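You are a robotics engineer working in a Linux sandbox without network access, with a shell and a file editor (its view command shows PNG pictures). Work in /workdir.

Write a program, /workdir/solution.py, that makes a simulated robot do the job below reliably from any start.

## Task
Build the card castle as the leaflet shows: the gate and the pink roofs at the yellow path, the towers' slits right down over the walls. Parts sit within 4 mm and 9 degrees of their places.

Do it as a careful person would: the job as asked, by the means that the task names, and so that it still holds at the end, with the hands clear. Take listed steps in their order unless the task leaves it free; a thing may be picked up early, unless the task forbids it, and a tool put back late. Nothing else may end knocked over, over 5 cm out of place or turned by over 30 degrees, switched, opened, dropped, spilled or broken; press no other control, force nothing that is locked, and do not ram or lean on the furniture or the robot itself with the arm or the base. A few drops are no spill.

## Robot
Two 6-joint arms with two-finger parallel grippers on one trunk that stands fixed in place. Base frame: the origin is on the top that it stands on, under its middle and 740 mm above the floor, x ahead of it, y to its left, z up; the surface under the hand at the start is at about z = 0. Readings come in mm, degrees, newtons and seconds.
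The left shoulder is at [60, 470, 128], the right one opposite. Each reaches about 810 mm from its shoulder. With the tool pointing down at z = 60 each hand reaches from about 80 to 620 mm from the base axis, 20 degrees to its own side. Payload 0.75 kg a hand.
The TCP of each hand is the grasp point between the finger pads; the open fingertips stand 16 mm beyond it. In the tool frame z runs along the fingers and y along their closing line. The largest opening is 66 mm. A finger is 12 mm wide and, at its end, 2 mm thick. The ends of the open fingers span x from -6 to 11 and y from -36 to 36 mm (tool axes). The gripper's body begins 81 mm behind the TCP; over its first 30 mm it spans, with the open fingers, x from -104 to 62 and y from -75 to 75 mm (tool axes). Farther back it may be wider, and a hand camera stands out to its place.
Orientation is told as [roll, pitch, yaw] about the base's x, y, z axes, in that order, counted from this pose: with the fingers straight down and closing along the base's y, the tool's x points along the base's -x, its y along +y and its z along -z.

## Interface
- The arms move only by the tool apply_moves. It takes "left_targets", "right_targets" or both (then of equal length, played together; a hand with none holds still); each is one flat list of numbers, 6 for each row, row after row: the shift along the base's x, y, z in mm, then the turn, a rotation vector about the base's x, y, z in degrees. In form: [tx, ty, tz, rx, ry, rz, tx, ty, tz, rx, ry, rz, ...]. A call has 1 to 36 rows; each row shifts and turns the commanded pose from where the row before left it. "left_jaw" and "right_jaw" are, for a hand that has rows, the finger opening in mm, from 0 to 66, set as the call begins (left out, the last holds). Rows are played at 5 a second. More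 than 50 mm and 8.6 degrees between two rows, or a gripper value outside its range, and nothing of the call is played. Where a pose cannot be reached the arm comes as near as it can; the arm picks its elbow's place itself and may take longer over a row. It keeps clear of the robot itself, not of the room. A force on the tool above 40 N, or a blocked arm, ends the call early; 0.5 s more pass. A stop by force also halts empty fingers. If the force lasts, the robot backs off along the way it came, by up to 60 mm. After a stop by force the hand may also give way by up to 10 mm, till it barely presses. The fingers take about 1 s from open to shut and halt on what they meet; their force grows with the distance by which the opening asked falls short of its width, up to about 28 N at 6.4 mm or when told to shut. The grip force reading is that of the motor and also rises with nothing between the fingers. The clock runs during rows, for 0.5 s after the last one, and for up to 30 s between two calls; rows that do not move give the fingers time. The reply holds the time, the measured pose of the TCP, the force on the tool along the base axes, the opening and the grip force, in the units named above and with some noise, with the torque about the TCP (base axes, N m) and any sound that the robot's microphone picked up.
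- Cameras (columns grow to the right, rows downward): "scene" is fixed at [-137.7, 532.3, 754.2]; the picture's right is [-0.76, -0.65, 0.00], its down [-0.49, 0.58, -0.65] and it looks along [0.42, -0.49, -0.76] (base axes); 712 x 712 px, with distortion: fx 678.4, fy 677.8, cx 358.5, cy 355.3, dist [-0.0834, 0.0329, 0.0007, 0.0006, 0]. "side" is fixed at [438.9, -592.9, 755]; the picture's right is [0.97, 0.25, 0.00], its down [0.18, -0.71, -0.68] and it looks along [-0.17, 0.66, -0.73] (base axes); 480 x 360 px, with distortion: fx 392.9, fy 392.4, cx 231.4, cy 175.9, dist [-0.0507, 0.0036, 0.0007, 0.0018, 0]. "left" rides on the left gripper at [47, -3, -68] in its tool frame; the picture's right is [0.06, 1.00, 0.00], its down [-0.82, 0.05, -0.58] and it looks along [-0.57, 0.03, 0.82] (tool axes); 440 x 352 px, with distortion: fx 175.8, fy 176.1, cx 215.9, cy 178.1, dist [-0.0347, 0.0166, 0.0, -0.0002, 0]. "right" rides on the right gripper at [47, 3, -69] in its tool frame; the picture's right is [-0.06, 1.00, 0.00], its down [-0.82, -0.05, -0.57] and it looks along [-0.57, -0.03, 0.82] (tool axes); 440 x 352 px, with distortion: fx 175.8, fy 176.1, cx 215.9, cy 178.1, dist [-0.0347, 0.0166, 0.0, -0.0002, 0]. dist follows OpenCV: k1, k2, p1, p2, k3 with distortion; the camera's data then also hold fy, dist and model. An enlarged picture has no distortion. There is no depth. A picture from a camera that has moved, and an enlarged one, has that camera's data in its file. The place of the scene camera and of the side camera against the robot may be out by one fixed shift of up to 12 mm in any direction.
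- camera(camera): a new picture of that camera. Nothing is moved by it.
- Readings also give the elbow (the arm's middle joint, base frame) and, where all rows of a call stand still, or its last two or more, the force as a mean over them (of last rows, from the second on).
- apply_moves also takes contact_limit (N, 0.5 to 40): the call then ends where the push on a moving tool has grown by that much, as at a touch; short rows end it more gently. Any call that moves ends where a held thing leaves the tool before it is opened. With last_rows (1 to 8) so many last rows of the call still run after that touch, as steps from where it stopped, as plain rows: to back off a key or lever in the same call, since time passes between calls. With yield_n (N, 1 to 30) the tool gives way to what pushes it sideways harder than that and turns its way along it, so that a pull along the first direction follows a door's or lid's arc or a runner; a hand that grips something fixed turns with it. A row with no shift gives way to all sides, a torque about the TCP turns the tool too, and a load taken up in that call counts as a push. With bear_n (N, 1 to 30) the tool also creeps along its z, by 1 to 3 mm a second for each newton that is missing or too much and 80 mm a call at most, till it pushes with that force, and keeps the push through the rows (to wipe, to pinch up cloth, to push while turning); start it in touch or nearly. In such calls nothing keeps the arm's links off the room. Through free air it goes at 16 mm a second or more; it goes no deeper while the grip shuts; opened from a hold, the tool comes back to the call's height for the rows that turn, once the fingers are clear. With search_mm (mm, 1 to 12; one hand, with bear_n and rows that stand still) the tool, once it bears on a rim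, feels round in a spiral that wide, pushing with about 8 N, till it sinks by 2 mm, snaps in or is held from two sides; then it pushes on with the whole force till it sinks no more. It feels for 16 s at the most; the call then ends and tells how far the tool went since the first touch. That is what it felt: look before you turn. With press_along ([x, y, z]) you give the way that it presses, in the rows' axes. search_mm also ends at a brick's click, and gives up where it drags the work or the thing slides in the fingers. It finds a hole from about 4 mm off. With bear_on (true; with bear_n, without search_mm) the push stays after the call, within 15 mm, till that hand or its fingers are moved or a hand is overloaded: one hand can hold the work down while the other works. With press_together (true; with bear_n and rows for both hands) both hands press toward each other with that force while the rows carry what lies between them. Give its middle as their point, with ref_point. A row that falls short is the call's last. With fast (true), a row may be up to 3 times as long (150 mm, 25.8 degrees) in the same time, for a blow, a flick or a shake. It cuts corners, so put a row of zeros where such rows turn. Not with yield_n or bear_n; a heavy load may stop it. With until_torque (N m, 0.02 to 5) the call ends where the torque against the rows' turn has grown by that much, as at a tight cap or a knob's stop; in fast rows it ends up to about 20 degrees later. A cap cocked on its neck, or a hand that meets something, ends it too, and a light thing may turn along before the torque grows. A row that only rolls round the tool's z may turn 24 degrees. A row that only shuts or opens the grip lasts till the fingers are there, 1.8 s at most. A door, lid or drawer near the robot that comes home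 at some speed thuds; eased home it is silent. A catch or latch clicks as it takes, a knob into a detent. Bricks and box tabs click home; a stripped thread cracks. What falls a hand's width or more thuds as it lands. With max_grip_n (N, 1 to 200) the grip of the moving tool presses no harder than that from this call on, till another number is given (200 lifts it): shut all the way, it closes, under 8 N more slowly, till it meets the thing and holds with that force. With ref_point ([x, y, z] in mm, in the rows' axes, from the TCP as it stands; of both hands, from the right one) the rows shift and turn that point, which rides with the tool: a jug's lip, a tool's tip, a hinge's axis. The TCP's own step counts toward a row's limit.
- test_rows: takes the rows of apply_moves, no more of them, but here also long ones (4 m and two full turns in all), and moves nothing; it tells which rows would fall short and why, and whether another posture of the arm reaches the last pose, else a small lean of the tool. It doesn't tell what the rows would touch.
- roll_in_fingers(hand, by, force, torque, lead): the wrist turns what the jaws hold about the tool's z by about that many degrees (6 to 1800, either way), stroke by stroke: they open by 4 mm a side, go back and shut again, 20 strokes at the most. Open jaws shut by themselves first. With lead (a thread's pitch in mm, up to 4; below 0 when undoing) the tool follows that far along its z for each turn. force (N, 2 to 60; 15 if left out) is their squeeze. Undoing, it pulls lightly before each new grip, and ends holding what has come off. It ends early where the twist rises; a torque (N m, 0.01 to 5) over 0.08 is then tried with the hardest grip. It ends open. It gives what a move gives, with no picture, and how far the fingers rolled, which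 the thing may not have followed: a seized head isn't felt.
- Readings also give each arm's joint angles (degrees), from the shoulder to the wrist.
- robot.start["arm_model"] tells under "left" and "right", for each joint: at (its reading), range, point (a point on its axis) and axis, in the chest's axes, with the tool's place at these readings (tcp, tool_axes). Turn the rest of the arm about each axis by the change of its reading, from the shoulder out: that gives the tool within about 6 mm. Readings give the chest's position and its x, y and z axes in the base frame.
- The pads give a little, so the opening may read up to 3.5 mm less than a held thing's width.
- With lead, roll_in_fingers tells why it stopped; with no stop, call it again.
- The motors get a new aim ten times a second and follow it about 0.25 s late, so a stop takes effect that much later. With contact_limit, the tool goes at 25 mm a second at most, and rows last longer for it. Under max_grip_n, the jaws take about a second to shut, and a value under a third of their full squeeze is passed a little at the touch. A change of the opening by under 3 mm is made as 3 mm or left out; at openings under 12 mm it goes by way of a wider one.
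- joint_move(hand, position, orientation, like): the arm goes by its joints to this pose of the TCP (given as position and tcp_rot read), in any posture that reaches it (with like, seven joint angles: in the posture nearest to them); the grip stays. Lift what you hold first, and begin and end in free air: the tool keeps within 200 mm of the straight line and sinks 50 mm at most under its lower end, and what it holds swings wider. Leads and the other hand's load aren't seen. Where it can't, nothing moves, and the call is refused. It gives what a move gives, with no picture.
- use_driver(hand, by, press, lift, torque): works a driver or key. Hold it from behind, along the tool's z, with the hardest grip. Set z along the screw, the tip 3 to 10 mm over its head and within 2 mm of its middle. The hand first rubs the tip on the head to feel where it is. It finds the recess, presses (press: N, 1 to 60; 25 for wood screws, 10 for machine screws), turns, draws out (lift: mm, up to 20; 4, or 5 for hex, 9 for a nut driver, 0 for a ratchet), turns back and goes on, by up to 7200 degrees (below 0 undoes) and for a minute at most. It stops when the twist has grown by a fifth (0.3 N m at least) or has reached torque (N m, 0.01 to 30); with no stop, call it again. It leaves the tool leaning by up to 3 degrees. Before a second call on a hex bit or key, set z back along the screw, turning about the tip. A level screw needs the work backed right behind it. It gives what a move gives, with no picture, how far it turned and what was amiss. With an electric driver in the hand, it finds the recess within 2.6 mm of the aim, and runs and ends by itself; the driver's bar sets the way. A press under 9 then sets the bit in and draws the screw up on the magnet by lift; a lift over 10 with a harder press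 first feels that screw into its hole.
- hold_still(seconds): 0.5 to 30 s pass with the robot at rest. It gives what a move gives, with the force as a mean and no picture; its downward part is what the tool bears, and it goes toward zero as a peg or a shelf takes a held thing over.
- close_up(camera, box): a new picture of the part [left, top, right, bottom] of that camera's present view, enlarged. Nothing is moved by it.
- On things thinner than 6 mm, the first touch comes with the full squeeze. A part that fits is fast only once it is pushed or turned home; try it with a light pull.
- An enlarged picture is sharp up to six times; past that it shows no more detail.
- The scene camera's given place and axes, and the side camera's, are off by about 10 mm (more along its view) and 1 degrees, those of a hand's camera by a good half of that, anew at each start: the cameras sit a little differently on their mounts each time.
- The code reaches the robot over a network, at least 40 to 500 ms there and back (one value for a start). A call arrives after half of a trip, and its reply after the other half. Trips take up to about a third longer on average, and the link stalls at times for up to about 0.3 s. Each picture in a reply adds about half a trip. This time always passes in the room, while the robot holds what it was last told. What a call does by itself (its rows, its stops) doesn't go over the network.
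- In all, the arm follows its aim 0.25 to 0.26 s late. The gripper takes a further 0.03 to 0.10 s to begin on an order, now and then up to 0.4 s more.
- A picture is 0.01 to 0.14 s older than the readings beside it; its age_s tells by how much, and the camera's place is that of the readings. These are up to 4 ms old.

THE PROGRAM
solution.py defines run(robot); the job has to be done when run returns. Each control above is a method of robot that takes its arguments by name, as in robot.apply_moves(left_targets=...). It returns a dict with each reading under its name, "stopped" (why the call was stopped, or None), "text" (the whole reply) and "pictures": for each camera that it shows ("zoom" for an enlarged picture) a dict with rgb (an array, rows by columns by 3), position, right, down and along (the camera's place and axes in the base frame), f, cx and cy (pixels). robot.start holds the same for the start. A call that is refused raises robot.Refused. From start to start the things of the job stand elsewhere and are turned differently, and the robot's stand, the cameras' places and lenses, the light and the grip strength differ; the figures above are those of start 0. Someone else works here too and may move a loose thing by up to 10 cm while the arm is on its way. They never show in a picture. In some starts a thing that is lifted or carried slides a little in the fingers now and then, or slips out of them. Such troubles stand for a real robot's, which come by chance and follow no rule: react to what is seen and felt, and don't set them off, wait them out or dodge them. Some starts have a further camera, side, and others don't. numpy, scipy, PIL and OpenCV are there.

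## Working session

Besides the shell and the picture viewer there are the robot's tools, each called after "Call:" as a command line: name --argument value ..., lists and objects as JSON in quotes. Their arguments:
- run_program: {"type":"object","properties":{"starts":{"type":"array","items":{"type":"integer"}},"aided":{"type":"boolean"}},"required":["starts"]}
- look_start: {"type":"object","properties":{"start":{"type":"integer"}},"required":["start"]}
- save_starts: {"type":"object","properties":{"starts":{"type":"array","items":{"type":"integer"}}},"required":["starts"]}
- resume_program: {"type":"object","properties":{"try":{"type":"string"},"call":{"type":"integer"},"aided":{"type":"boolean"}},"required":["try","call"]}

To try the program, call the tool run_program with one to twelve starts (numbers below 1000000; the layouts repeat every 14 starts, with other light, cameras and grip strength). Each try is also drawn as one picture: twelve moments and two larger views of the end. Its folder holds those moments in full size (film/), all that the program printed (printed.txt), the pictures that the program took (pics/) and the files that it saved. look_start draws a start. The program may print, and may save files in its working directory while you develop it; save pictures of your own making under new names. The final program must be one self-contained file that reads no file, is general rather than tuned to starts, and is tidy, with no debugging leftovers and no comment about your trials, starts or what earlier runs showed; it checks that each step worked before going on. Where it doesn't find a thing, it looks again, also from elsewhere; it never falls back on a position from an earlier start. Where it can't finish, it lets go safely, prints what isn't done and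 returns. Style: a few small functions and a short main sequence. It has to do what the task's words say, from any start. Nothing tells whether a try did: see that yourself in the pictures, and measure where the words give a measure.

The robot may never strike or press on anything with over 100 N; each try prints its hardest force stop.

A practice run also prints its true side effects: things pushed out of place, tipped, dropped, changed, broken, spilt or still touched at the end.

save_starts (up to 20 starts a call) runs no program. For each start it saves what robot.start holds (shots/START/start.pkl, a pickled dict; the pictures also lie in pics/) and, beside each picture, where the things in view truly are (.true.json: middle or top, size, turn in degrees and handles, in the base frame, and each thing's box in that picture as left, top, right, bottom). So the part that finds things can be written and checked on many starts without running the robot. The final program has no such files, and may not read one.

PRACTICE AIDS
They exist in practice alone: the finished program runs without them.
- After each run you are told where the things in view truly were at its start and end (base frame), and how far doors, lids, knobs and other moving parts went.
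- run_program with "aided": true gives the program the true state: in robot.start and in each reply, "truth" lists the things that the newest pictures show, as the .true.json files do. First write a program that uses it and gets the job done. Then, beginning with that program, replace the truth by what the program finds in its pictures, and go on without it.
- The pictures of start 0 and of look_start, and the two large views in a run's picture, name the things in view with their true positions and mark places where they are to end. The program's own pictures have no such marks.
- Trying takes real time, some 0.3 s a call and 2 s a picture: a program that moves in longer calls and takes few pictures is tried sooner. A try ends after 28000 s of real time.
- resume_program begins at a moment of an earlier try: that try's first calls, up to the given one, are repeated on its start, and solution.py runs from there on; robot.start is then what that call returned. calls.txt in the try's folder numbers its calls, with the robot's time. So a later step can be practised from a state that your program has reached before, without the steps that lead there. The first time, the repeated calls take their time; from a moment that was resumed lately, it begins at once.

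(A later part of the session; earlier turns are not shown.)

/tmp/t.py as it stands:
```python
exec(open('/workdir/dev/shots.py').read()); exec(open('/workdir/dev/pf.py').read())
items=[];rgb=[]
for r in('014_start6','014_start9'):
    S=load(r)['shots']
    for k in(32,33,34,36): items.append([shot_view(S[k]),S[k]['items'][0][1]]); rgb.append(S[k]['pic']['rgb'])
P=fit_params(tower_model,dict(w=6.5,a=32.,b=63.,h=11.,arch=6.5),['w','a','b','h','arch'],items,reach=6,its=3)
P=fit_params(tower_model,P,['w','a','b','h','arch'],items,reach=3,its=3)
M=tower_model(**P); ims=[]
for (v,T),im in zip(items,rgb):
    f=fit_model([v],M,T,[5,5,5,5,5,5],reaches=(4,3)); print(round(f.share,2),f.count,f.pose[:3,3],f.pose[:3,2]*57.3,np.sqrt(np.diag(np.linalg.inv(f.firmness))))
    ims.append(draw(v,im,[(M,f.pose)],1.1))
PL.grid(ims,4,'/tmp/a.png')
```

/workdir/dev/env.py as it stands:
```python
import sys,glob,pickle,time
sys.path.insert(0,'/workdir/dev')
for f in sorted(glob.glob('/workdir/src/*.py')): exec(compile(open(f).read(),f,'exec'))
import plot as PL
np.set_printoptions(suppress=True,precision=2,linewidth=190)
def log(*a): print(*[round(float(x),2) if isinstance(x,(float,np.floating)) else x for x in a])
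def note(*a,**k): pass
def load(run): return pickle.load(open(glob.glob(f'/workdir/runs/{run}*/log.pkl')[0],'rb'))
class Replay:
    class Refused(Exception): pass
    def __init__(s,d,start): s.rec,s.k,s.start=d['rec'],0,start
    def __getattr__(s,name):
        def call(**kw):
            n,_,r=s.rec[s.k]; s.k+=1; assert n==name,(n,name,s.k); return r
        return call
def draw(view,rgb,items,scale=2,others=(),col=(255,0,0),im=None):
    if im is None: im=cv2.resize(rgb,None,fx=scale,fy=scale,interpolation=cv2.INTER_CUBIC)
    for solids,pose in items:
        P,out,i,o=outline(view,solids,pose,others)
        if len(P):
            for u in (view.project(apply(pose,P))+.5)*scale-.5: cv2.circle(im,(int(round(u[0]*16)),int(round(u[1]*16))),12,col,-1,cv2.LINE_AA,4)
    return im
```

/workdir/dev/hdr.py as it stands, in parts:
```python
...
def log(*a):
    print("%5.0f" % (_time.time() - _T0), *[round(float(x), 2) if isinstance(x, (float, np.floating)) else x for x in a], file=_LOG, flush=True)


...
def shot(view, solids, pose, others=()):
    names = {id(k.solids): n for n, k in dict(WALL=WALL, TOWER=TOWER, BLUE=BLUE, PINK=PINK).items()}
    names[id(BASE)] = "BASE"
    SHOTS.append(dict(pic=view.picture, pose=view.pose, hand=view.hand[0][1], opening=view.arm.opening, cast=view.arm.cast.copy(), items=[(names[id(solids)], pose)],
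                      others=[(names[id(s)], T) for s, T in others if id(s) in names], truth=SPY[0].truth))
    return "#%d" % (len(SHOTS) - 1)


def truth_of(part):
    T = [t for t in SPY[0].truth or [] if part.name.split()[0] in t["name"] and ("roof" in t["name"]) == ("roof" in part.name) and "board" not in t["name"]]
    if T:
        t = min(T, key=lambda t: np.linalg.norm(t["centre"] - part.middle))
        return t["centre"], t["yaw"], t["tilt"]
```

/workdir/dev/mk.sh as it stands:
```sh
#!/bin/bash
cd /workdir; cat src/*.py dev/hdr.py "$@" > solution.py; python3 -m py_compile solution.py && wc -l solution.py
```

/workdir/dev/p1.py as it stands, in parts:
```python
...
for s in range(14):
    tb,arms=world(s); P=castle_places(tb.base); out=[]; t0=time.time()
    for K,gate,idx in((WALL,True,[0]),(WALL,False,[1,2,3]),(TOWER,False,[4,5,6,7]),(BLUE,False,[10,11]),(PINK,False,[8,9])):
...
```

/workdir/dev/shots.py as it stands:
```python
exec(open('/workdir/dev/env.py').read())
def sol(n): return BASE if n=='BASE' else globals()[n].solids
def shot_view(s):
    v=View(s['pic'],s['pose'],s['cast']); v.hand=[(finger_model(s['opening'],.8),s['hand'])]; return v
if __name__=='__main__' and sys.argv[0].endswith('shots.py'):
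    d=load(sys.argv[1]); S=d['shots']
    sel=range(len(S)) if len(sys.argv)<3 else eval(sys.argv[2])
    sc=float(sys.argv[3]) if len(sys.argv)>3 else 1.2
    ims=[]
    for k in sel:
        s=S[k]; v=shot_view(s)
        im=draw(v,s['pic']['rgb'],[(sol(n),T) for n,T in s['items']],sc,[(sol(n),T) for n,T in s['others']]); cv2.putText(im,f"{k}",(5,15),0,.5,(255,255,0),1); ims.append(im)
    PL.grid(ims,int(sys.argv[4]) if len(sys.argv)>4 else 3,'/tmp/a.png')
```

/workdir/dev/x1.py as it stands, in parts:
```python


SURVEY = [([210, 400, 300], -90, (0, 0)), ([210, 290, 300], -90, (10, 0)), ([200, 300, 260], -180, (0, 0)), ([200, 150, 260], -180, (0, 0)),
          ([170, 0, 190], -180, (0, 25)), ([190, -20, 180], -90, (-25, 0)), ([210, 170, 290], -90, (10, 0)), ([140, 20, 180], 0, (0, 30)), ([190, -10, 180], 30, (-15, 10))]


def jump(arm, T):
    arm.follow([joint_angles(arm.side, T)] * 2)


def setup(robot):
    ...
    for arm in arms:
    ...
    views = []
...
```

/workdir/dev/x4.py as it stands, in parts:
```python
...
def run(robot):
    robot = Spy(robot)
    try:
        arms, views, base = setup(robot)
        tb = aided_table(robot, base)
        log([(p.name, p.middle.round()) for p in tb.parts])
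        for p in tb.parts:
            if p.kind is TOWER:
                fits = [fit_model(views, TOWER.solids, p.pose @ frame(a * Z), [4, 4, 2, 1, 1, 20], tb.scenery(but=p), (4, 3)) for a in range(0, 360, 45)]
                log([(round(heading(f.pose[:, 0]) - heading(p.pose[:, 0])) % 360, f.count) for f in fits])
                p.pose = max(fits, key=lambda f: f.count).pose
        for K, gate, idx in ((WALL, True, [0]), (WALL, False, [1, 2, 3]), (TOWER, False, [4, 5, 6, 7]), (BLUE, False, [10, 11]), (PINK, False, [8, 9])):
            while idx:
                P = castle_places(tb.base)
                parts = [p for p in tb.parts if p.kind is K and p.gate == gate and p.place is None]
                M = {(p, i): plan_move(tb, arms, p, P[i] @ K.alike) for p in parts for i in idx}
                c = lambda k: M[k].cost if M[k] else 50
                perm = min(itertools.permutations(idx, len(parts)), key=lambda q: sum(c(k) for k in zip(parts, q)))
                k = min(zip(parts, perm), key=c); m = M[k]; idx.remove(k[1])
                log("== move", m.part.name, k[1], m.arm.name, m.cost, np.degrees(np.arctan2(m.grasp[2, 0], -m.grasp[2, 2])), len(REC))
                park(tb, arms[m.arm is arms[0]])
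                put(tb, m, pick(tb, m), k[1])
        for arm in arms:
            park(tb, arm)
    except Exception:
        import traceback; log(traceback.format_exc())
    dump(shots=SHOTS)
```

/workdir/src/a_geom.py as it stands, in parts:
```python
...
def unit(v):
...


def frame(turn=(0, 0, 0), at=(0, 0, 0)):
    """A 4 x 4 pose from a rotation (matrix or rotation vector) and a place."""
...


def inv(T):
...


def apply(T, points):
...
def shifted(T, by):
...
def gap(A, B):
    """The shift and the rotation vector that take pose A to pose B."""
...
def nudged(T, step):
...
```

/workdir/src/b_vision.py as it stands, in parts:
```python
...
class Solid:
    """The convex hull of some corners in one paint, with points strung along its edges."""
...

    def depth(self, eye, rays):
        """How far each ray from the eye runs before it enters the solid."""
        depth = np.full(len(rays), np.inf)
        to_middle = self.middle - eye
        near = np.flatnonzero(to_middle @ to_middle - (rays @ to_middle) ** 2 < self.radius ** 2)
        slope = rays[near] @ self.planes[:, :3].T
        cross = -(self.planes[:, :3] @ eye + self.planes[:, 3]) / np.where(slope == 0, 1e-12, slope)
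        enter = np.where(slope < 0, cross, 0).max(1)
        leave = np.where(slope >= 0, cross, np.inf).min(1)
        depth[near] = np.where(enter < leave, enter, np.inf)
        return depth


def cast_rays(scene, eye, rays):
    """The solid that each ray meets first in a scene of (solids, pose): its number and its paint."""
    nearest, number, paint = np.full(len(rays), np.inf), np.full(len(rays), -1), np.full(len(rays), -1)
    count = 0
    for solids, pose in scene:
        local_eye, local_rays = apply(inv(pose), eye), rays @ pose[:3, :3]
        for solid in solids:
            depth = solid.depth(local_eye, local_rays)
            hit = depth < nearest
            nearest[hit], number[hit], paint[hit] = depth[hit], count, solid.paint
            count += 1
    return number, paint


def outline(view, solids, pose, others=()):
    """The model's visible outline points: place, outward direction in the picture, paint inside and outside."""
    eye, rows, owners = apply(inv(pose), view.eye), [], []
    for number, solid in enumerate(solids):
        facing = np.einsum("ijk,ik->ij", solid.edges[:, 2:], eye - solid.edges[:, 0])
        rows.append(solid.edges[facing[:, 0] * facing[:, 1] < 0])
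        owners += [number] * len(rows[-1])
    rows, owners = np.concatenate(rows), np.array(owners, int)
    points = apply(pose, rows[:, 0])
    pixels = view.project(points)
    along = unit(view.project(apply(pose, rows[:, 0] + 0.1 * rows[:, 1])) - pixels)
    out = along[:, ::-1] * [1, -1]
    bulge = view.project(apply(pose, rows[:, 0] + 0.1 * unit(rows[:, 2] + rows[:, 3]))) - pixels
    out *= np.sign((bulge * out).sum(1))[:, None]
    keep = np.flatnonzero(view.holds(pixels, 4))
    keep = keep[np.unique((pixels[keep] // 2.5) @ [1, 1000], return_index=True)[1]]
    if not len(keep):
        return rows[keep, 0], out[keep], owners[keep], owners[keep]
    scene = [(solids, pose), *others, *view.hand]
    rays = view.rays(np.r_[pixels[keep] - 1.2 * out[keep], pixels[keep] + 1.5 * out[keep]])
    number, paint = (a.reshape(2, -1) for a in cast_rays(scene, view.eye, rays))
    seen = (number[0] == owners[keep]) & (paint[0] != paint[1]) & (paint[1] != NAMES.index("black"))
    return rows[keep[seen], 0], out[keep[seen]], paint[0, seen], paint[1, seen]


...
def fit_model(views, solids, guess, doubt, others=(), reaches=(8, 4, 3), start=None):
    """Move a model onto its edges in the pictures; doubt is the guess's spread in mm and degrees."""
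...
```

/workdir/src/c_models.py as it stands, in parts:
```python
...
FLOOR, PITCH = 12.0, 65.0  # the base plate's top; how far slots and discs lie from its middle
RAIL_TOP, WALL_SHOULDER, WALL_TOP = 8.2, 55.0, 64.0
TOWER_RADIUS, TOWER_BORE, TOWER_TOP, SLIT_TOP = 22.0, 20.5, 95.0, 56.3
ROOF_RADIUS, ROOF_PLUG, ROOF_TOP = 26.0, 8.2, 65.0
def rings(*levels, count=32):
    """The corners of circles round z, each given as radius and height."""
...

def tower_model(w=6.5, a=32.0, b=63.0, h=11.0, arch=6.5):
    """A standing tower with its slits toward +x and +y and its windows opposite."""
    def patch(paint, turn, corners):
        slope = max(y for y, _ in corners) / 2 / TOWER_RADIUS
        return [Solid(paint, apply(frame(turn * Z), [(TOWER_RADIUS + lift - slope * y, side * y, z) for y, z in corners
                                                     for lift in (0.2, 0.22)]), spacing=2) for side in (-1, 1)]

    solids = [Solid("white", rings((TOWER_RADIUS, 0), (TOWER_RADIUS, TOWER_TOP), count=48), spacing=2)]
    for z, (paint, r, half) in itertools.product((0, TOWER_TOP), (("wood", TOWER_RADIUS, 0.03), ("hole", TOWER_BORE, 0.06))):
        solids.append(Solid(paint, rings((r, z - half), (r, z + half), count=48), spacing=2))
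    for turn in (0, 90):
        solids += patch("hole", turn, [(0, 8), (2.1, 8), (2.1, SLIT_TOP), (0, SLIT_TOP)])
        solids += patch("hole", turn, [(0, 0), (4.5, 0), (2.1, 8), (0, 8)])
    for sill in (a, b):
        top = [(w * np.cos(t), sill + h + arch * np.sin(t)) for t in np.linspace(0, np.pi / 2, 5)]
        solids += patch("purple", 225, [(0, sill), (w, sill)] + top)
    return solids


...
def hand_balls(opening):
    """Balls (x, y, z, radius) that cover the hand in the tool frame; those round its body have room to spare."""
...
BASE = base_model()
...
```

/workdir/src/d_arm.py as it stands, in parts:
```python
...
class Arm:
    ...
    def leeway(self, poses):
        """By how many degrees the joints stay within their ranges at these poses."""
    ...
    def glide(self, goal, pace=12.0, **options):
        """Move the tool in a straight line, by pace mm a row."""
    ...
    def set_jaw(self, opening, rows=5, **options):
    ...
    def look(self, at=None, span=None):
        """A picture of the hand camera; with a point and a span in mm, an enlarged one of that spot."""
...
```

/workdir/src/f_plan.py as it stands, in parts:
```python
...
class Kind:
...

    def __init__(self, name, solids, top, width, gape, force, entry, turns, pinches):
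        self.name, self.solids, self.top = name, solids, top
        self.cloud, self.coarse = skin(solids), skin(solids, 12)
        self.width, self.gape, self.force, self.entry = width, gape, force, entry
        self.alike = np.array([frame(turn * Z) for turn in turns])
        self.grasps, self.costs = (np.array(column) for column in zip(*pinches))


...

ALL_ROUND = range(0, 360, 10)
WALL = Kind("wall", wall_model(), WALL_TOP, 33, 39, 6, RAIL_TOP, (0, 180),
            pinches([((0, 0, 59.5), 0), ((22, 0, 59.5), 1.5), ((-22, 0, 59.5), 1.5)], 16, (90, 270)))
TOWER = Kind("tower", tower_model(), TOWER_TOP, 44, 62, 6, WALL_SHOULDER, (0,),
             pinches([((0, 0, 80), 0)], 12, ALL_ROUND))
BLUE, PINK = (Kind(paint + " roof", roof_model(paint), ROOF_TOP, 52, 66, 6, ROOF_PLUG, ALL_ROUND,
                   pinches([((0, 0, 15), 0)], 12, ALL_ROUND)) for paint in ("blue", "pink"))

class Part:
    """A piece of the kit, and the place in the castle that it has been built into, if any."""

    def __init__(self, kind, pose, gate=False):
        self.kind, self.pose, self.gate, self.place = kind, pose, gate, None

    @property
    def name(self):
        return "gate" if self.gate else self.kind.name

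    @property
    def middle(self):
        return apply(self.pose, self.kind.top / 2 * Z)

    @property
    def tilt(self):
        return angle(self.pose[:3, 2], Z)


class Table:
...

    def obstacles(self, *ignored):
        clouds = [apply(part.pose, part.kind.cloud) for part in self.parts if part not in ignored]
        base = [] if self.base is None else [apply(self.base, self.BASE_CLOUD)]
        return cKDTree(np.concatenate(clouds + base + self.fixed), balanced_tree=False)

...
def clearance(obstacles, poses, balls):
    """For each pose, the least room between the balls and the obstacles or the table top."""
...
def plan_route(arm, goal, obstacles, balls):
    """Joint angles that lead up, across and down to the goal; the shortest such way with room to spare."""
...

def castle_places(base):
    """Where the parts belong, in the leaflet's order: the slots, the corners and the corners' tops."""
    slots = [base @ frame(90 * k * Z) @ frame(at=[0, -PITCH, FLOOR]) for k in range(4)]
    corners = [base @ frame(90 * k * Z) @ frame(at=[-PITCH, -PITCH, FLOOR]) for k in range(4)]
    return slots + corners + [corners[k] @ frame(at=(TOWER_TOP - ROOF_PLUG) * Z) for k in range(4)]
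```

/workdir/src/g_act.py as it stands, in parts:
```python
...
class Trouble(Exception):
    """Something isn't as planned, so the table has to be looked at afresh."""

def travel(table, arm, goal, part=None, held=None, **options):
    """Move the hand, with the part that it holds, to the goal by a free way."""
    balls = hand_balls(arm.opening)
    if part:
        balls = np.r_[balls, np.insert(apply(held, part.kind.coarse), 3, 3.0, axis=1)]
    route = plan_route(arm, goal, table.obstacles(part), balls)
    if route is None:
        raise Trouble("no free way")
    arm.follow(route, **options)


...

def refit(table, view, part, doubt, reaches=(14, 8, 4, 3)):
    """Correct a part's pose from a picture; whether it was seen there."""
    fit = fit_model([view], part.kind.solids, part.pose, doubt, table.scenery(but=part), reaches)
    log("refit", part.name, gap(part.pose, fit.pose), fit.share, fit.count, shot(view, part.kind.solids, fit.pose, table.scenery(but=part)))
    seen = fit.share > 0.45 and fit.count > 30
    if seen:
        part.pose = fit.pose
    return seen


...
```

View /tmp/a.png

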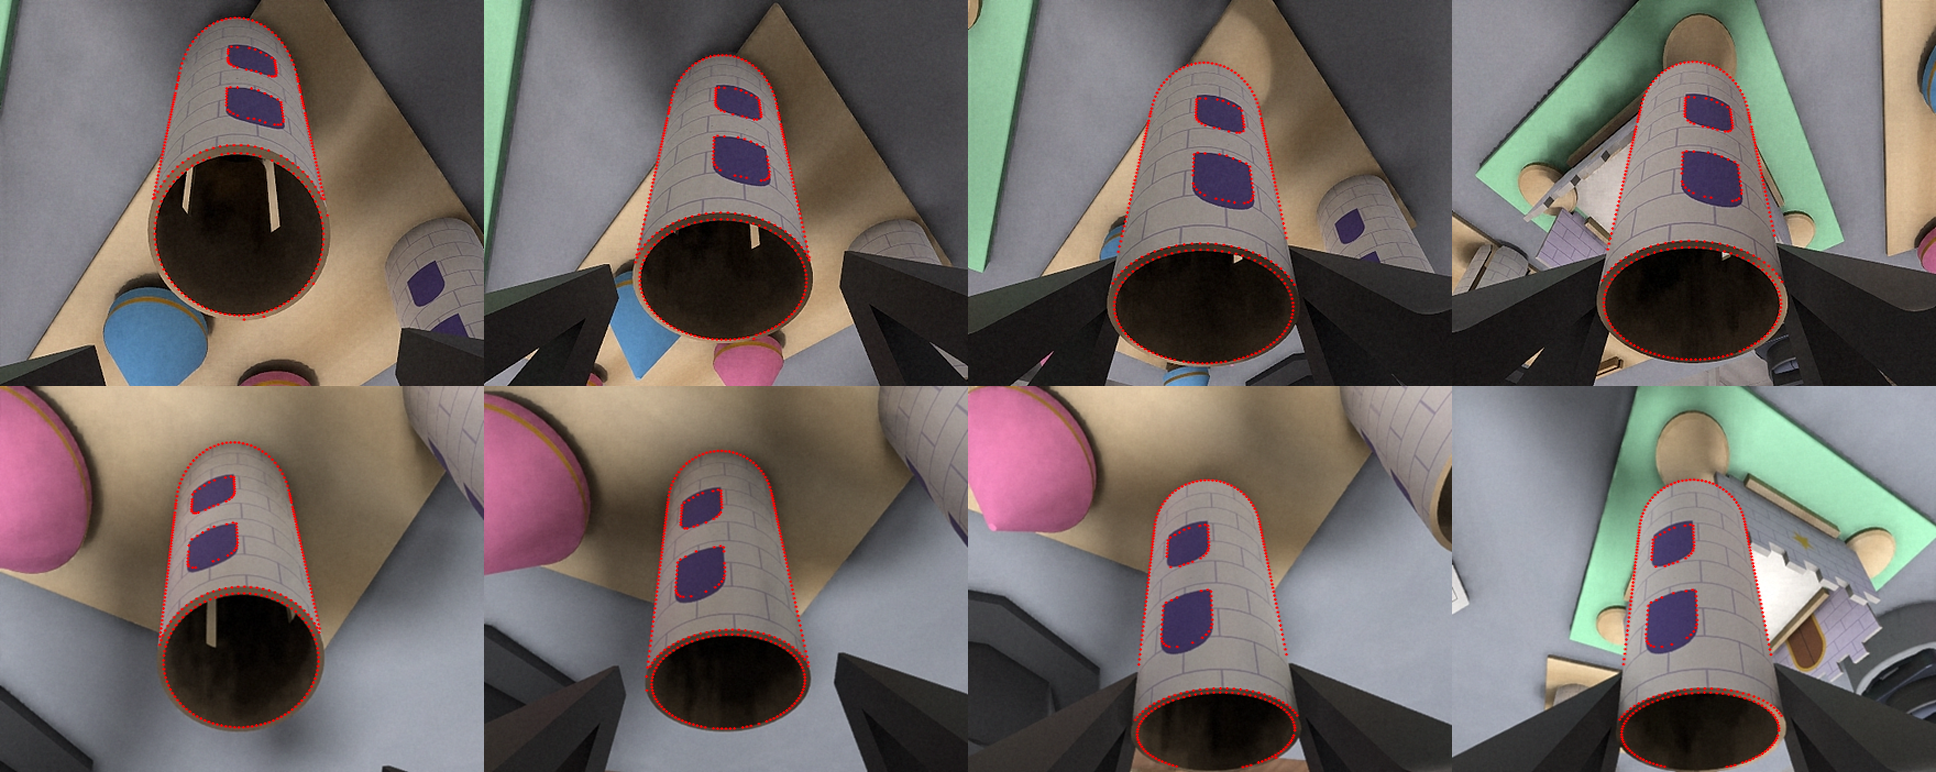

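```bash
cd /workdir; sed -i 's/dict(w=6.5,a=32.,b=63.,h=11.,arch=6.5)/dict(w=6.85,a=30.,b=62.6,h=14.,arch=6.8)/; s/reach=6,its=3/reach=4,its=2/' /tmp/t.py; python3 /tmp/t.py
```

```text
{'w': 6.831, 'a': 29.605, 'b': 62.637, 'h': 14.217, 'arch': 6.632} med 0.18 1718
{'w': 6.832, 'a': 29.242, 'b': 62.625, 'h': 14.409, 'arch': 6.504} med 0.169 1821
{'w': 6.831, 'a': 28.906, 'b': 62.607, 'h': 14.553, 'arch': 6.399} med 0.145 1833
{'w': 6.831, 'a': 28.656, 'b': 62.596, 'h': 14.652, 'arch': 6.305} med 0.147 1867
{'w': 6.831, 'a': 28.528, 'b': 62.591, 'h': 14.698, 'arch': 6.26} med 0.145 1888
0.97 309 [ 252.75 -145.76    6.68] [-0.15 -0.06 57.3 ] [0.12 0.15 0.27 0.11 0.1  0.39]
0.98 314 [ 252.9  -145.72    6.86] [-0.12 -0.12 57.3 ] [0.13 0.15 0.19 0.12 0.11 0.37]
0.92 286 [ 250.57 -146.26   50.79] [ 0.31  0.46 57.3 ] [0.14 0.16 0.19 0.12 0.12 0.33]
0.95 298 [224.25 -37.01  88.65] [-0.6  -0.5  57.29] [0.15 0.14 0.2  0.12 0.11 0.35]
0.96 315 [ 209.96 -270.18    6.3 ] [-0.05 -0.24 57.3 ] [0.17 0.2  0.29 0.14 0.13 0.38]
0.98 319 [ 209.57 -270.24    6.3 ] [-0.01 -0.28 57.3 ] [0.18 0.23 0.25 0.16 0.14 0.4 ]
0.96 280 [ 209.12 -271.27   53.12] [-0.27 -0.42 57.3 ] [0.16 0.17 0.22 0.15 0.14 0.41]
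0.9 266 [242.75 -63.14  87.86] [ 0.04  0.18 57.3 ] [0.14 0.22 0.25 0.17 0.15 0.44]
```

```bash
cd /workdir; python3 - <<'E'
p='/workdir/src/c_models.py'; s=open(p).read()
s=s.replace("def tower_model(w=6.5, a=32.0, b=63.0, h=11.0, arch=6.5):","def tower_model():")
s=s.replace('''    for z, (paint, r, half) in itertools.product((0, TOWER_TOP), (("wood", TOWER_RADIUS, 0.03), ("hole", TOWER_BORE, 0.06))):
        solids.append(Solid(paint, rings((r, z - half), (r, z + half), count=48), spacing=2))
''','''    for paint, r, half in (("wood", TOWER_RADIUS, 0.03), ("hole", TOWER_BORE, 0.06)):
        solids += [Solid(paint, rings((r, z - half), (r, z + half), count=48), spacing=2) for z in (0, TOWER_TOP)]
''')
s=s.replace('''    for sill in (a, b):
        top = [(w * np.cos(t), sill + h + arch * np.sin(t)) for t in np.linspace(0, np.pi / 2, 5)]
        solids += patch("purple", 225, [(0, sill), (w, sill)] + top)
''','''    for sill in (28.4, 62.6):
        arch = [(6.8 * np.cos(t), sill + 14.7 + 6.25 * np.sin(t)) for t in np.linspace(0, np.pi / 2, 5)]
        solids += patch("purple", 225, [(0, sill), (6.8, sill)] + arch)
''')
open(p,'w').write(s)
p='/workdir/src/b_vision.py'; s=open(p).read()
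a=s.index('    def depth(self'); b=s.index('def outline')
s=s[:a]+'''    def depth(self, eye, rays):
        """How far each ray from the eye runs before it enters the solid."""
        slope = rays @ self.planes[:, :3].T
        cross = -(self.planes[:, :3] @ eye + self.planes[:, 3]) / np.where(slope == 0, 1e-12, slope)
        enter = np.where(slope < 0, cross, 0).max(1)
        return np.where(enter < np.where(slope >= 0, cross, np.inf).min(1), enter, np.inf)


def cast_rays(scene, eye, rays):
    """The solid that each ray meets first in a scene of (solids, pose): its number and its paint."""
    nearest, number, paint = np.full(len(rays), np.inf), np.full(len(rays), -1), np.full(len(rays), -1)
    count = 0
    for solids, pose in scene:
        local_eye, local_rays = (eye - pose[:3, 3]) @ pose[:3, :3], rays @ pose[:3, :3]
        middles = np.array([solid.middle for solid in solids]) - local_eye
        spare = (middles ** 2).sum(1) - [solid.radius ** 2 for solid in solids]
        passing = (middles @ local_rays.T) ** 2 > spare[:, None]
        for k in np.flatnonzero(passing.any(1)):
            near = np.flatnonzero(passing[k])
            depth = solids[k].depth(local_eye, local_rays[near])
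            hit = near[depth < nearest[near]]
            nearest[hit], number[hit], paint[hit] = depth[depth < nearest[near]], count + k, solids[k].paint
        count += len(solids)
    return number, paint


'''+s[b:]
open(p,'w').write(s)
E
cat > /tmp/t2.py <<'E'
exec(open('/workdir/dev/shots.py').read())
import cProfile,pstats
S=load('014_start6')['shots']
def go():
  for k in(35,36,23):
    s=S[k]; v=shot_view(s); n,T=s['items'][0]; t=time.time()
    f=fit_model([v],sol(n),T,[3,3,3,4,4,4],[(sol(n),T) for n,T in s['others']],(14,8,4,3)); print(n,f.share,f.count,time.time()-t)
cProfile.run('go()','/tmp/p'); pstats.Stats('/tmp/p').sort_stats('cumtime').print_stats(14)
E
python3 /tmp/t2.py | cut -c1-150; nproc; echo $OMP_NUM_THREADS
```

```text
BASE 0.9660377358490566 256 0.0701444149017334
TOWER 0.9513888888888888 274 0.07258057594299316
WALL 0.9327354260089686 208 0.04778933525085449
Fri Dec 25 21:48:14 2026    /tmp/p

         53881 function calls in 0.230 seconds

   Ordered by: cumulative time
   List reduced from 191 to 14 due to restriction <14>

   ncalls  tottime  percall  cumtime  percall filename:lineno(function)
        1    0.000    0.000    0.230    0.230 {built-in method builtins.exec}
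        1    0.000    0.000    0.230    0.230 <string>:1(<module>)
        1    0.000    0.000    0.230    0.230 /tmp/t2.py:4(go)
        3    0.005    0.002    0.190    0.063 /workdir/src/b_vision.py:195(fit_model)
       12    0.007    0.001    0.083    0.007 /workdir/src/b_vision.py:131(outline)
       12    0.016    0.001    0.063    0.005 /workdir/src/b_vision.py:113(cast_rays)
       12    0.011    0.001    0.050    0.004 /workdir/src/b_vision.py:156(edge_offsets)
      609    0.023    0.000    0.040    0.000 /workdir/src/b_vision.py:105(depth)
        3    0.000    0.000    0.039    0.013 <string>:3(shot_view)
     2289    0.037    0.000    0.037    0.000 {method 'reduce' of 'numpy.ufunc' objects}
       72    0.003    0.000    0.022    0.000 /workdir/src/b_vision.py:188(pixel_rates)
        3    0.005    0.002    0.022    0.007 /workdir/src/b_vision.py:37(__init__)
      264    0.015    0.000    0.020    0.000 /workdir/src/b_vision.py:55(project)
        3    0.000    0.000    0.018    0.006 /workdir/src/c_models.py:67(finger_model)


2
```

```bash
cd /workdir; python3 - <<'E'
p='/workdir/src/g_act.py'; s=open(p).read()
a=s.index('def refit(');
s=s[:a]+'''def refit(table, view, part, doubt, guesses=None, reaches=(14, 8, 4, 3)):
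    """Correct a part's pose from a picture, starting from the best of some guesses; whether it was seen."""
    scenery = table.scenery(but=part)
    fit = max((fit_model([view], part.kind.solids, guess, doubt, scenery, reaches)
               for guess in ([part.pose] if guesses is None else guesses)), key=lambda fit: fit.count)
    log("refit", part.name, gap(part.pose, fit.pose), fit.share, fit.count, shot(view, part.kind.solids, fit.pose, scenery))
    seen = fit.share > 0.5 and fit.count > 30
    if seen:
        part.pose = fit.pose
    return seen


def refit_base(table, view):
    """Correct the poses of the base and of all that is built on it; whether it was seen."""
    fit = fit_model([view], BASE, table.base, [3, 3, 1.5, 0.3, 0.3, 1], table.scenery(base=False), (10, 5, 3))
    log("base", gap(table.base, fit.pose), fit.share, fit.count, shot(view, BASE, fit.pose, table.scenery(base=False)))
    seen = fit.share > 0.5 and fit.count > 40
    if seen:
        for part in table.parts:
            if part.place is not None:
                part.pose = fit.pose @ inv(table.base) @ part.pose
        table.base = fit.pose
    return seen


def refit_built(table, view, part):
    """Correct the pose of a part in the castle, where a wall may lean either way; whether it was seen there."""
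    seat = table.base @ PLACES[part.place]
    guesses = seat @ LEANS if part.kind is WALL else [seat]
    return refit(table, view, part, [1, 1, 1, 1.5, 1.5, 1.5], guesses, (8, 4, 3))


def settle(arm, held, goal, within):
    """Correct the hand's pose till the point that it carries rests at the goal."""
    for _ in range(8):
        miss = gap(arm.pose @ held, goal)
        if np.hypot(*miss[:2]) < within and abs(miss[2]) < 2 * within:
            return
        arm.glide(goal @ inv(held), 3)


def lower(arm, start, goal):
    """Lower the hand in short steps; whether it got there without being held up."""
    way, lags = gap(start, goal), [0.0]
    count = int(-way[2] / 3) + 1
    for share in [*np.arange(1, count + 1) / count, 1, 1]:
        aim = nudged(start, way * share)
        arm.glide(aim, 1.5)
        lags.append(-gap(arm.pose, aim)[2])
        if min(lags[-2:]) > 3.5 or gap(arm.pose, goal)[2] > -0.8:
            break
    return lags[-1] < 3


def pick(table, move):
    """Take the part and lift it; its pose in the hand."""
    arm, part, grasp, kind = move.arm, move.part, move.grasp, move.part.kind
    travel(table, arm, shifted(part.pose @ grasp, 55 * Z), jaw=kind.gape)
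    for height in (55, 12):
        if height < 50:
            arm.glide(shifted(part.pose @ grasp, height * Z), 8)
            settle(arm, inv(grasp), shifted(part.pose, height * Z), 1.5)
        if not refit(table, arm.look(part.middle, 140), part, [5, 5, 3, 2, 2, 4]):
            raise Trouble("a part isn't where it was")
    if not lower(arm, shifted(part.pose @ grasp, 12 * Z), part.pose @ grasp):
        raise Trouble("the fingers met something")
    arm.set_jaw(0, rows=8, max_grip_n=kind.force)
    log("gripped", arm.opening, arm.grip, gap(arm.pose, part.pose @ grasp))
    held, part.place = inv(arm.pose) @ part.pose, None
    arm.glide(shifted(arm.pose, 18 * Z), 3)
    arm.glide(shifted(arm.pose, 30 * Z), 8)
    return in_hand(table, arm, part, held)


def watch(table, arm, part, held):
    """An enlarged picture of the held part's lower end and what is round it."""
    view = arm.look(apply(arm.pose @ held, 0.3 * part.kind.top * Z), 150)
    part.pose = arm.pose @ held
    return view


def in_hand(table, arm, part, held):
    """See how the part sits in the fingers, where it may have swung or slid; its pose in the hand."""
    if abs(arm.opening - part.kind.width + 1) > 5:
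        raise Trouble("the part isn't in the fingers")
    view = watch(table, arm, part, held)
    if not refit(table, view, part, [3, 3, 3, 4, 4, 4]):
        pivot = frame(at=[3.5, 0, 13])
        guesses = [shifted(arm.pose @ pivot @ frame(swing * Y) @ inv(pivot) @ held, -slide * Z)
                   for swing in range(-24, 25, 6) for slide in (0, 6, 12)]
        if not refit(table, view, part, [3, 3, 3, 4, 4, 4], guesses):
            raise Trouble("the part has slipped")
    return inv(arm.pose) @ part.pose


def entry_offset(table, place):
    """By how much the tops of the parts that a place's part meets are off their places, in the base's axes."""
    offset = np.zeros(3)
    for part in table.supports(place):
        pose, seat = inv(table.base) @ part.pose, PLACES[part.place]
        if part.kind is WALL:
            top = apply(PLACES[place], WALL_SHOULDER * Z)
            offset += pose[:3, 1] * ((pose[:3, 3] - top) @ pose[:3, 1]) * [1, 1, 0]
        else:
            offset += apply(pose, TOWER_TOP * Z) - apply(seat, TOWER_TOP * Z)
    return offset


def peek(table, arm, part, held, place, above):
    """From beside the way in, see how the parts stand that the held one is to meet."""
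    aside = unit(-above[:3, 0] * [1, 1, 0])
    poses = np.array([shifted(above, far * aside + up * Z) for far, up in ((45, 10), (45, 45), (20, 45), (0, 50), (0, 0))])
    fine = (arm.leeway(poses) > 0.5) & (clearance(table.obstacles(part), poses, carried(arm, part, held)) > 6)
    travel(table, arm, poses[np.r_[fine[:-1], True].argmax()], part, held)
    part.pose = arm.pose @ held
    if not refit_base(table, arm.look()):
        raise Trouble("the base isn't where it was")
    view = arm.look(apply(table.base @ PLACES[place], 40 * Z * (part.kind is TOWER)), 170)
    for support in table.supports(place):
        if not refit_built(table, view, support):
            raise Trouble("a part of the castle isn't where it was")


def insert(table, arm, part, held, seat, offset):
    """Lower the held part into its seat, looking after each step; whether it went in."""
    for number, (height, share) in enumerate(part.kind.way_in):
        for again in (False, True):
            aim = table.base @ shifted(seat, height * Z + share * offset)
            arm.glide(aim @ inv(held), 1.5 if number else 4)
            if number == 0:
                settle(arm, held, aim, 0.8)
            view = watch(table, arm, part, held)
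            refit_base(table, view)
            seen = refit(table, view, part, [2, 2, 2, 3, 3, 3])
            miss = gap(part.pose, table.base @ shifted(seat, height * Z + share * offset))
            log("  insert", height, miss, arm.opening)
            if not seen or np.hypot(*miss[3:5]) > 4.5 or (again and miss[2] < -3):
                return False
            if miss[2] > (-3 if height else -1.2):
                break
    return True


def let_go(arm, kind):
    arm.set_jaw(kind.gape, rows=4)
    arm.glide(shifted(arm.pose, 15 * Z), 3)
    arm.glide(shifted(arm.pose, 35 * Z), 10)


def put(table, move, held, place):
    """Carry the part to its place in the castle and put it in."""
    arm, part, kind, seat = move.arm, move.part, move.part.kind, inv(table.base) @ move.goal
    for attempt in range(5):
        if table.supports(place):
            peek(table, arm, part, held, place, shifted(table.base @ seat, (kind.entry + 15) * Z) @ inv(held))
        offset = entry_offset(table, place)
        log("offset", offset)
        travel(table, arm, table.base @ shifted(seat, (kind.entry + 15) * Z + offset) @ inv(held), part, held)
        held = in_hand(table, arm, part, held)
        if not refit_base(table, arm.look()):
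            raise Trouble("the base isn't where it was")
        if insert(table, arm, part, held, seat, offset):
            break
        arm.glide(shifted(arm.pose, (kind.entry + 15 - gap(table.base @ seat, arm.pose @ held)[2]) * Z), 3)
        held = in_hand(table, arm, part, held)
    let_go(arm, kind)
    part.place = place
    refit_base(table, arm.look())
    refit_built(table, arm.look(part.middle, 150), part)
    log("placed", part.name, place, gap(part.pose, table.base @ seat), truth_of(part))
'''
s=s.replace('''def travel(table, arm, goal, part=None, held=None, **options):
    """Move the hand, with the part that it holds, to the goal by a free way."""
    balls = hand_balls(arm.opening)
    if part:
        balls = np.r_[balls, np.insert(apply(held, part.kind.coarse), 3, 3.0, axis=1)]
    route = plan_route(arm, goal, table.obstacles(part), balls)
''','''def carried(arm, part, held):
    """Balls that cover the hand and the part in it."""
    return np.r_[hand_balls(arm.opening), np.insert(apply(held, part.kind.coarse), 3, 3.0, axis=1)]


def travel(table, arm, goal, part=None, held=None, **options):
    """Move the hand, with the part that it holds, to the goal by a free way."""
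    balls = carried(arm, part, held) if part else hand_balls(arm.opening)
    route = plan_route(arm, goal, table.obstacles(part), balls)
''')
open(p,'w').write(s)
p='/workdir/src/f_plan.py'; s=open(p).read()
s=s[:s.index('def castle_places')].rstrip()+'\n'
s=s.replace('''class Part:''','''# Where the parts belong on the base: four slots, four corners and the corners' tops, each from the path round.
PLACES = [frame(90 * k * Z) @ frame(at=at) for at in ([0, -PITCH, FLOOR], [-PITCH, -PITCH, FLOOR],
          [-PITCH, -PITCH, FLOOR + TOWER_TOP - ROOF_PLUG]) for k in range(4)]
LEANS = np.array([frame(at=4.5 * Z) @ frame(lean * X, (0, 0, 0)) @ frame(at=-4.5 * Z) for lean in (0, 8.8, -8.8)])


class Part:''')
s=s.replace('''    def obstacles(self''','''    def supports(self, place):
        """The built parts that the part for this place has to fit onto."""
        under = () if place < 4 else (place - 4, (place - 1) % 4) if place < 8 else (place - 4,)
        return [part for part in self.parts if part.place in under]

    def obstacles(self''')
s=s.replace("width, gape, force, entry, turns, pinches):","width, gape, force, way_in, turns, pinches):")
s=s.replace("self.width, self.gape, self.force, self.entry = width, gape, force, entry","self.width, self.gape, self.force, self.way_in, self.entry = width, gape, force, way_in, way_in[0][0] - 4")
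s=s.replace('39, 6, RAIL_TOP,','39, 6, SHORT_WAY,').replace('62, 6, WALL_SHOULDER,','62, 6, LONG_WAY,').replace('66, 6, ROOF_PLUG,','66, 6, SHORT_WAY,')
s=s.replace('ALL_ROUND = range','''SHORT_WAY = [(height, 1) for height in (12, 8, 5, 2, 0)]
LONG_WAY = [*((height, 1) for height in (68, 62, 57, 53, 50, 47)), (42, 0.6), (36, 0.2), (27, 0), (18, 0), (9, 0),
            (5, 0), (2, 0), (0, 0)]
ALL_ROUND = range''')
open(p,'w').write(s)
E
sed -i 's/P = castle_places(tb.base)/P = tb.base @ PLACES/' dev/x4.py; sed -i 's/P=castle_places(tb.base)/P=tb.base@PLACES/' dev/p1.py; dev/mk.sh dev/x1.py dev/x4.py
```

```text
1122 solution.py
```

Call:
run_program --starts '[6,9]' --aided true

```text
start 6: the program ran to its end; ended at 332 s after 227 calls; force stops 0; side effects: ca tower0 is still touched; picture: runs/015_start6/film.png
truly, at the start (base frame, mm): castle base middle [166.0, 26.0, 10.0], turned -90.0 degrees; gate wall middle [74.0, 264.0, 38.0], turned -90.0 degrees; slit tower middle [217.0, 312.0, 54.0], turned 156.0 degrees; pink tower roof middle [20.0, -148.0, 39.0], turned -84.0 degrees; castle wall middle [119.0, 264.0, 38.0], turned -90.0 degrees; slit tower middle [209.0, 192.0, 54.0], turned -135.0 degrees; pink tower roof middle [140.0, -248.0, 39.0], turned 82.0 degrees; castle wall middle [164.0, 264.0, 38.0], turned -90.0 degrees; slit tower middle [258.0, -146.0, 54.0], turned 157.0 degrees; blue tower roof middle [16.0, -285.0, 36.0], turned 112.0 degrees; castle wall middle [29.0, 265.0, 38.0], turned -90.0 degrees; slit tower middle [256.0, -259.0, 54.0], turned -142.0 degrees; blue tower roof middle [153.0, -163.0, 39.0], turned 82.0 degrees; tower board middle [147.0, -205.0, 3.0], turned -98.0 degrees; coin chute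 middle [330.0, -645.0, 46.0], turned 180.0 degrees; wall board middle [144.0, 264.0, 10.0], turned -90.0 degrees
truly, at the end (base frame, mm): castle base middle [166.0, 26.0, 10.0], turned -90.0 degrees; gate wall middle [101.0, 27.0, 44.0], turned -91.0 degrees; slit tower middle [200.0, 120.0, 146.0], turned 179.0 degrees; pink tower roof middle [20.0, -148.0, 39.0], turned -84.0 degrees; castle wall middle [167.0, 91.0, 44.0], turned 0.0 degrees; slit tower middle [209.0, 192.0, 54.0], turned -135.0 degrees; pink tower roof middle [140.0, -248.0, 39.0], turned 82.0 degrees; castle wall middle [227.0, 25.0, 44.0], turned -90.0 degrees; slit tower middle [258.0, -146.0, 54.0], turned 157.0 degrees; blue tower roof middle [16.0, -285.0, 36.0], turned 112.0 degrees; castle wall middle [166.0, -40.0, 44.0], turned -1.0 degrees; slit tower middle [256.0, -259.0, 54.0], turned -142.0 degrees; blue tower roof middle [153.0, -163.0, 39.0], turned 82.0 degrees; wall board middle [144.0, 264.0, 10.0], turned -90.0 degrees; castle leaflet middle [455.0, 47.0, 133.0], turned -78.0 degrees; coin chute middle [330.0, -645.0, 46.0], turned 180.0 degrees

start 9: the program ran to its end; ended at 282 s after 226 calls; force stops 0; side effects: ca tower2 is still touched; picture: runs/015_start9/film.png
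truly, at the start (base frame, mm): castle base middle [181.0, 2.0, 10.0], turned -93.0 degrees; gate wall middle [87.0, 210.0, 38.0], turned -87.0 degrees; slit tower middle [198.0, 372.0, 48.0], turned -21.0 degrees; pink tower roof middle [21.0, -141.0, 39.0], turned 20.0 degrees; castle wall middle [132.0, 213.0, 38.0], turned -87.0 degrees; slit tower middle [265.0, 186.0, 54.0], turned 48.0 degrees; pink tower roof middle [136.0, -275.0, 39.0], turned 81.0 degrees; castle wall middle [177.0, 215.0, 38.0], turned -87.0 degrees; slit tower middle [275.0, -210.0, 54.0], turned 21.0 degrees; blue tower roof middle [-17.0, -263.0, 36.0], turned 0.0 degrees; castle wall middle [42.0, 208.0, 38.0], turned -87.0 degrees; slit tower middle [213.0, -270.0, 54.0], turned -101.0 degrees; blue tower roof middle [150.0, -190.0, 39.0], turned 81.0 degrees; coin chute middle [330.0, -645.0, 46.0], turned -180.0 degrees; tower board middle [143.0, -232.0, 3.0], turned -99.0 degrees; wall board middle [157.0, 214.0, 10.0], turned -87.0 degrees
truly, at the end (base frame, mm): castle base middle [181.0, 2.0, 10.0], turned -93.0 degrees; gate wall middle [115.0, 6.0, 44.0], turned -93.0 degrees; slit tower middle [198.0, 372.0, 48.0], turned -21.0 degrees; pink tower roof middle [21.0, -141.0, 39.0], turned 20.0 degrees; castle wall middle [250.0, 0.0, 44.0], turned -93.0 degrees; slit tower middle [265.0, 186.0, 54.0], turned 48.0 degrees; pink tower roof middle [136.0, -275.0, 39.0], turned 81.0 degrees; castle wall middle [183.0, 67.0, 44.0], turned -3.0 degrees; slit tower middle [209.0, -31.0, 147.0], turned 88.0 degrees; blue tower roof middle [-17.0, -263.0, 36.0], turned 0.0 degrees; castle wall middle [178.0, -63.0, 44.0], turned -3.0 degrees; slit tower middle [213.0, -270.0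, 54.0], turned -101.0 degrees; blue tower roof middle [150.0, -190.0, 39.0], turned 81.0 degrees; tower board middle [143.0, -232.0, 3.0], turned -99.0 degrees; castle leaflet middle [503.0, -87.0, 133.0], turned -76.0 degrees; wall board middle [157.0, 214.0, 10.0], turned -87.0 degrees
```

```bash
cd /workdir; grep -h "insert\|placed\|== move" runs/015_start6/log.txt | cut -c1-130 | head -30; sed -n '/== move tower/,$p' runs/015_start6/log.txt | cut -c1-150 | head -14;  sed -n '/== move tower/,$p' runs/015_start9/log.txt | cut -c1-150 | head -14
```

```text
   43 == move gate 0 left 0.35 -35.0 50
   60   insert 12 [ 0.23 -0.99  0.22  0.13  0.29 -0.02] 32.6
   61   insert 8 [-1.02  1.03 -3.84  0.78  0.53  0.25] 32.6
   63   insert 8 [-1.56  0.41 -3.23  0.56  0.68  0.16] 32.6
   67   insert 12 [-0.69 -1.88  1.55 -0.03 -0.14  0.03] 32.6
   69   insert 8 [-0.52  0.49  0.77  0.26 -0.16 -0.22] 32.6
   70   insert 5 [-0.14  0.46 -0.87  0.36 -0.14  0.13] 32.6
   71   insert 2 [ 0.33 -1.04  1.81 -0.15  0.06 -0.03] 32.6
   72   insert 0 [ 0.19 -0.86  0.01  0.03  0.23  0.02] 32.6
   75 placed gate 0 [ 0.2  -0.56 -0.45  0.11 -0.29  0.16] ([101.0, 27.0, 44.0], -91.0, 0)
   75 == move wall 3 left 0.02 -25.0 98
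   93   insert 12 [ 2.68  1.28  0.03  1.79 -0.29  0.25] 32.6
   94   insert 8 [ 1.69  0.66  0.83  1.68 -0.05  0.42] 32.6
   95   insert 5 [-0.44  0.5  -0.67  0.32  0.03 -0.13] 32.6
   96   insert 2 [ 0.17 -0.85  1.39  1.    0.04  0.11] 32.6
   98   insert 0 [-0.5   0.18 -0.25  1.16  0.18 -0.48] 32.6
  101 placed wall 3 [ -0.7    0.06  -0.65  -0.95  -0.   179.56] ([167.0, 91.0, 44.0], 0.0, 0)
  101 == move wall 2 left 0.81 -10.0 137
  117   insert 12 [-0.59 -1.21  1.48 -0.02  0.4   0.24] 32.6
  118   insert 8 [-0.26  2.19 -3.    0.73  0.41 -0.17] 32.6
  119   insert 8 [-0.67 -0.76 -2.79  0.1   0.52 -0.03] 32.6
  120   insert 5 [ 0.37 -1.33 -1.16  0.22  0.39 -0.05] 32.6
  121   insert 2 [ 0.33 -1.69 -1.91  0.02  0.5   0.04] 32.6
  123   insert 0 [-0.11  0.03 -0.74  0.37 -0.65 -0.08] 32.6
  126 placed wall 2 [ -0.54   0.2   -0.86 -14.04   0.15 179.4 ] ([227.0, 25.0, 44.0], -90.0, 9)
  126 == move wall 1 left 2.74 -35.0 175
  141   insert 12 [ 0.83 -0.46 -0.39  0.08 -0.25  0.06] 32.6
  142   insert 8 [-0.44 -0.08 -1.28  0.12  0.21 -0.08] 32.6
  144   insert 5 [ 0.52 -0.43 -0.26  0.3   0.    0.06] 32.6
  145   insert 2 [-1.01 -0.2   1.12  0.37  0.17  0.  ] 32.6
  150 == move tower 7 left 0.01 -20.0 210
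  153 refit tower [-0.3   0.29 -0.49  0.18  0.01  0.08] 0.9 244 #79
  154 refit tower [ 0.03  0.36  0.66 -0.07  0.03 -0.13] 0.97 280 #80
  158 gripped 42.9 5.8 [ 0.59 -0.87  1.91 -0.05 -0.13  0.07]
  160 refit tower [-0.61 -1.01 -0.47 -0.33  0.23  0.54] 0.9 250 #81
  168 base [ 0.31 -0.72  0.47 -0.05  0.   -0.36] 0.99 183 #82
  168 refit wall [-0.55  0.02 -0.7  -0.21  0.49  0.04] 0.79 143 #83
  168 refit wall [-0.54  0.21 -0.87  0.15  9.23 -0.01] 0.0 0 #84
  168 Traceback (most recent call last):
  File "solution.py", line 1117, in run
    put(tb, m, pick(tb, m), k[1])
    ~~~^^^^^^^^^^^^^^^^^^^^^^^^^^
  File "solution.py", line 982, in put
    peek(table, arm, part, held, place, shifted(table.base @ seat, (kind.entry + 15) * Z) @ inv(held))
  138 == move tower 6 right 0.01 -20.0 206
  141 refit tower [-0.2  -0.81  0.07 -0.21 -0.13  0.66] 0.97 317 #81
  143 refit tower [ 0.36 -0.58  0.31 -0.07 -0.06 -0.04] 0.98 320 #82
  146 gripped 43.0 5.1 [ 0.6  -1.3   1.55 -0.03 -0.04 -0.3 ]
  149 refit tower [-0.5   1.37  0.01  0.04  0.08 -0.08] 0.96 280 #83
  151 base [ 0.65 -1.45 -1.07  0.06 -0.05  0.  ] 0.9 297 #84
  152 refit wall [-1.16 -0.12 -0.35 -0.    1.25 -0.05] 0.76 137 #85
  152 refit wall [-0.8  -0.5  -0.14  0.64 -0.06 -0.14] 0.47 91 #86
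  152 Traceback (most recent call last):
  File "solution.py", line 1117, in run
    put(tb, m, pick(tb, m), k[1])
    ~~~^^^^^^^^^^^^^^^^^^^^^^^^^^
  File "solution.py", line 982, in put
    peek(table, arm, part, held, place, shifted(table.base @ seat, (kind.entry + 15) * Z) @ inv(held))
```

```bash
cd /workdir; python3 dev/shots.py 015_start6 "[82,83,84]" 1.3 3; cp /tmp/a.png /tmp/b.png; python3 dev/shots.py 015_start9 "[84,85,86]" 1.3 3; python3 -c "
import cv2,numpy as np
cv2.imwrite('/tmp/a.png',np.vstack([cv2.imread('/tmp/b.png'),cv2.imread('/tmp/a.png')]))"
```

```text
(no output)
```

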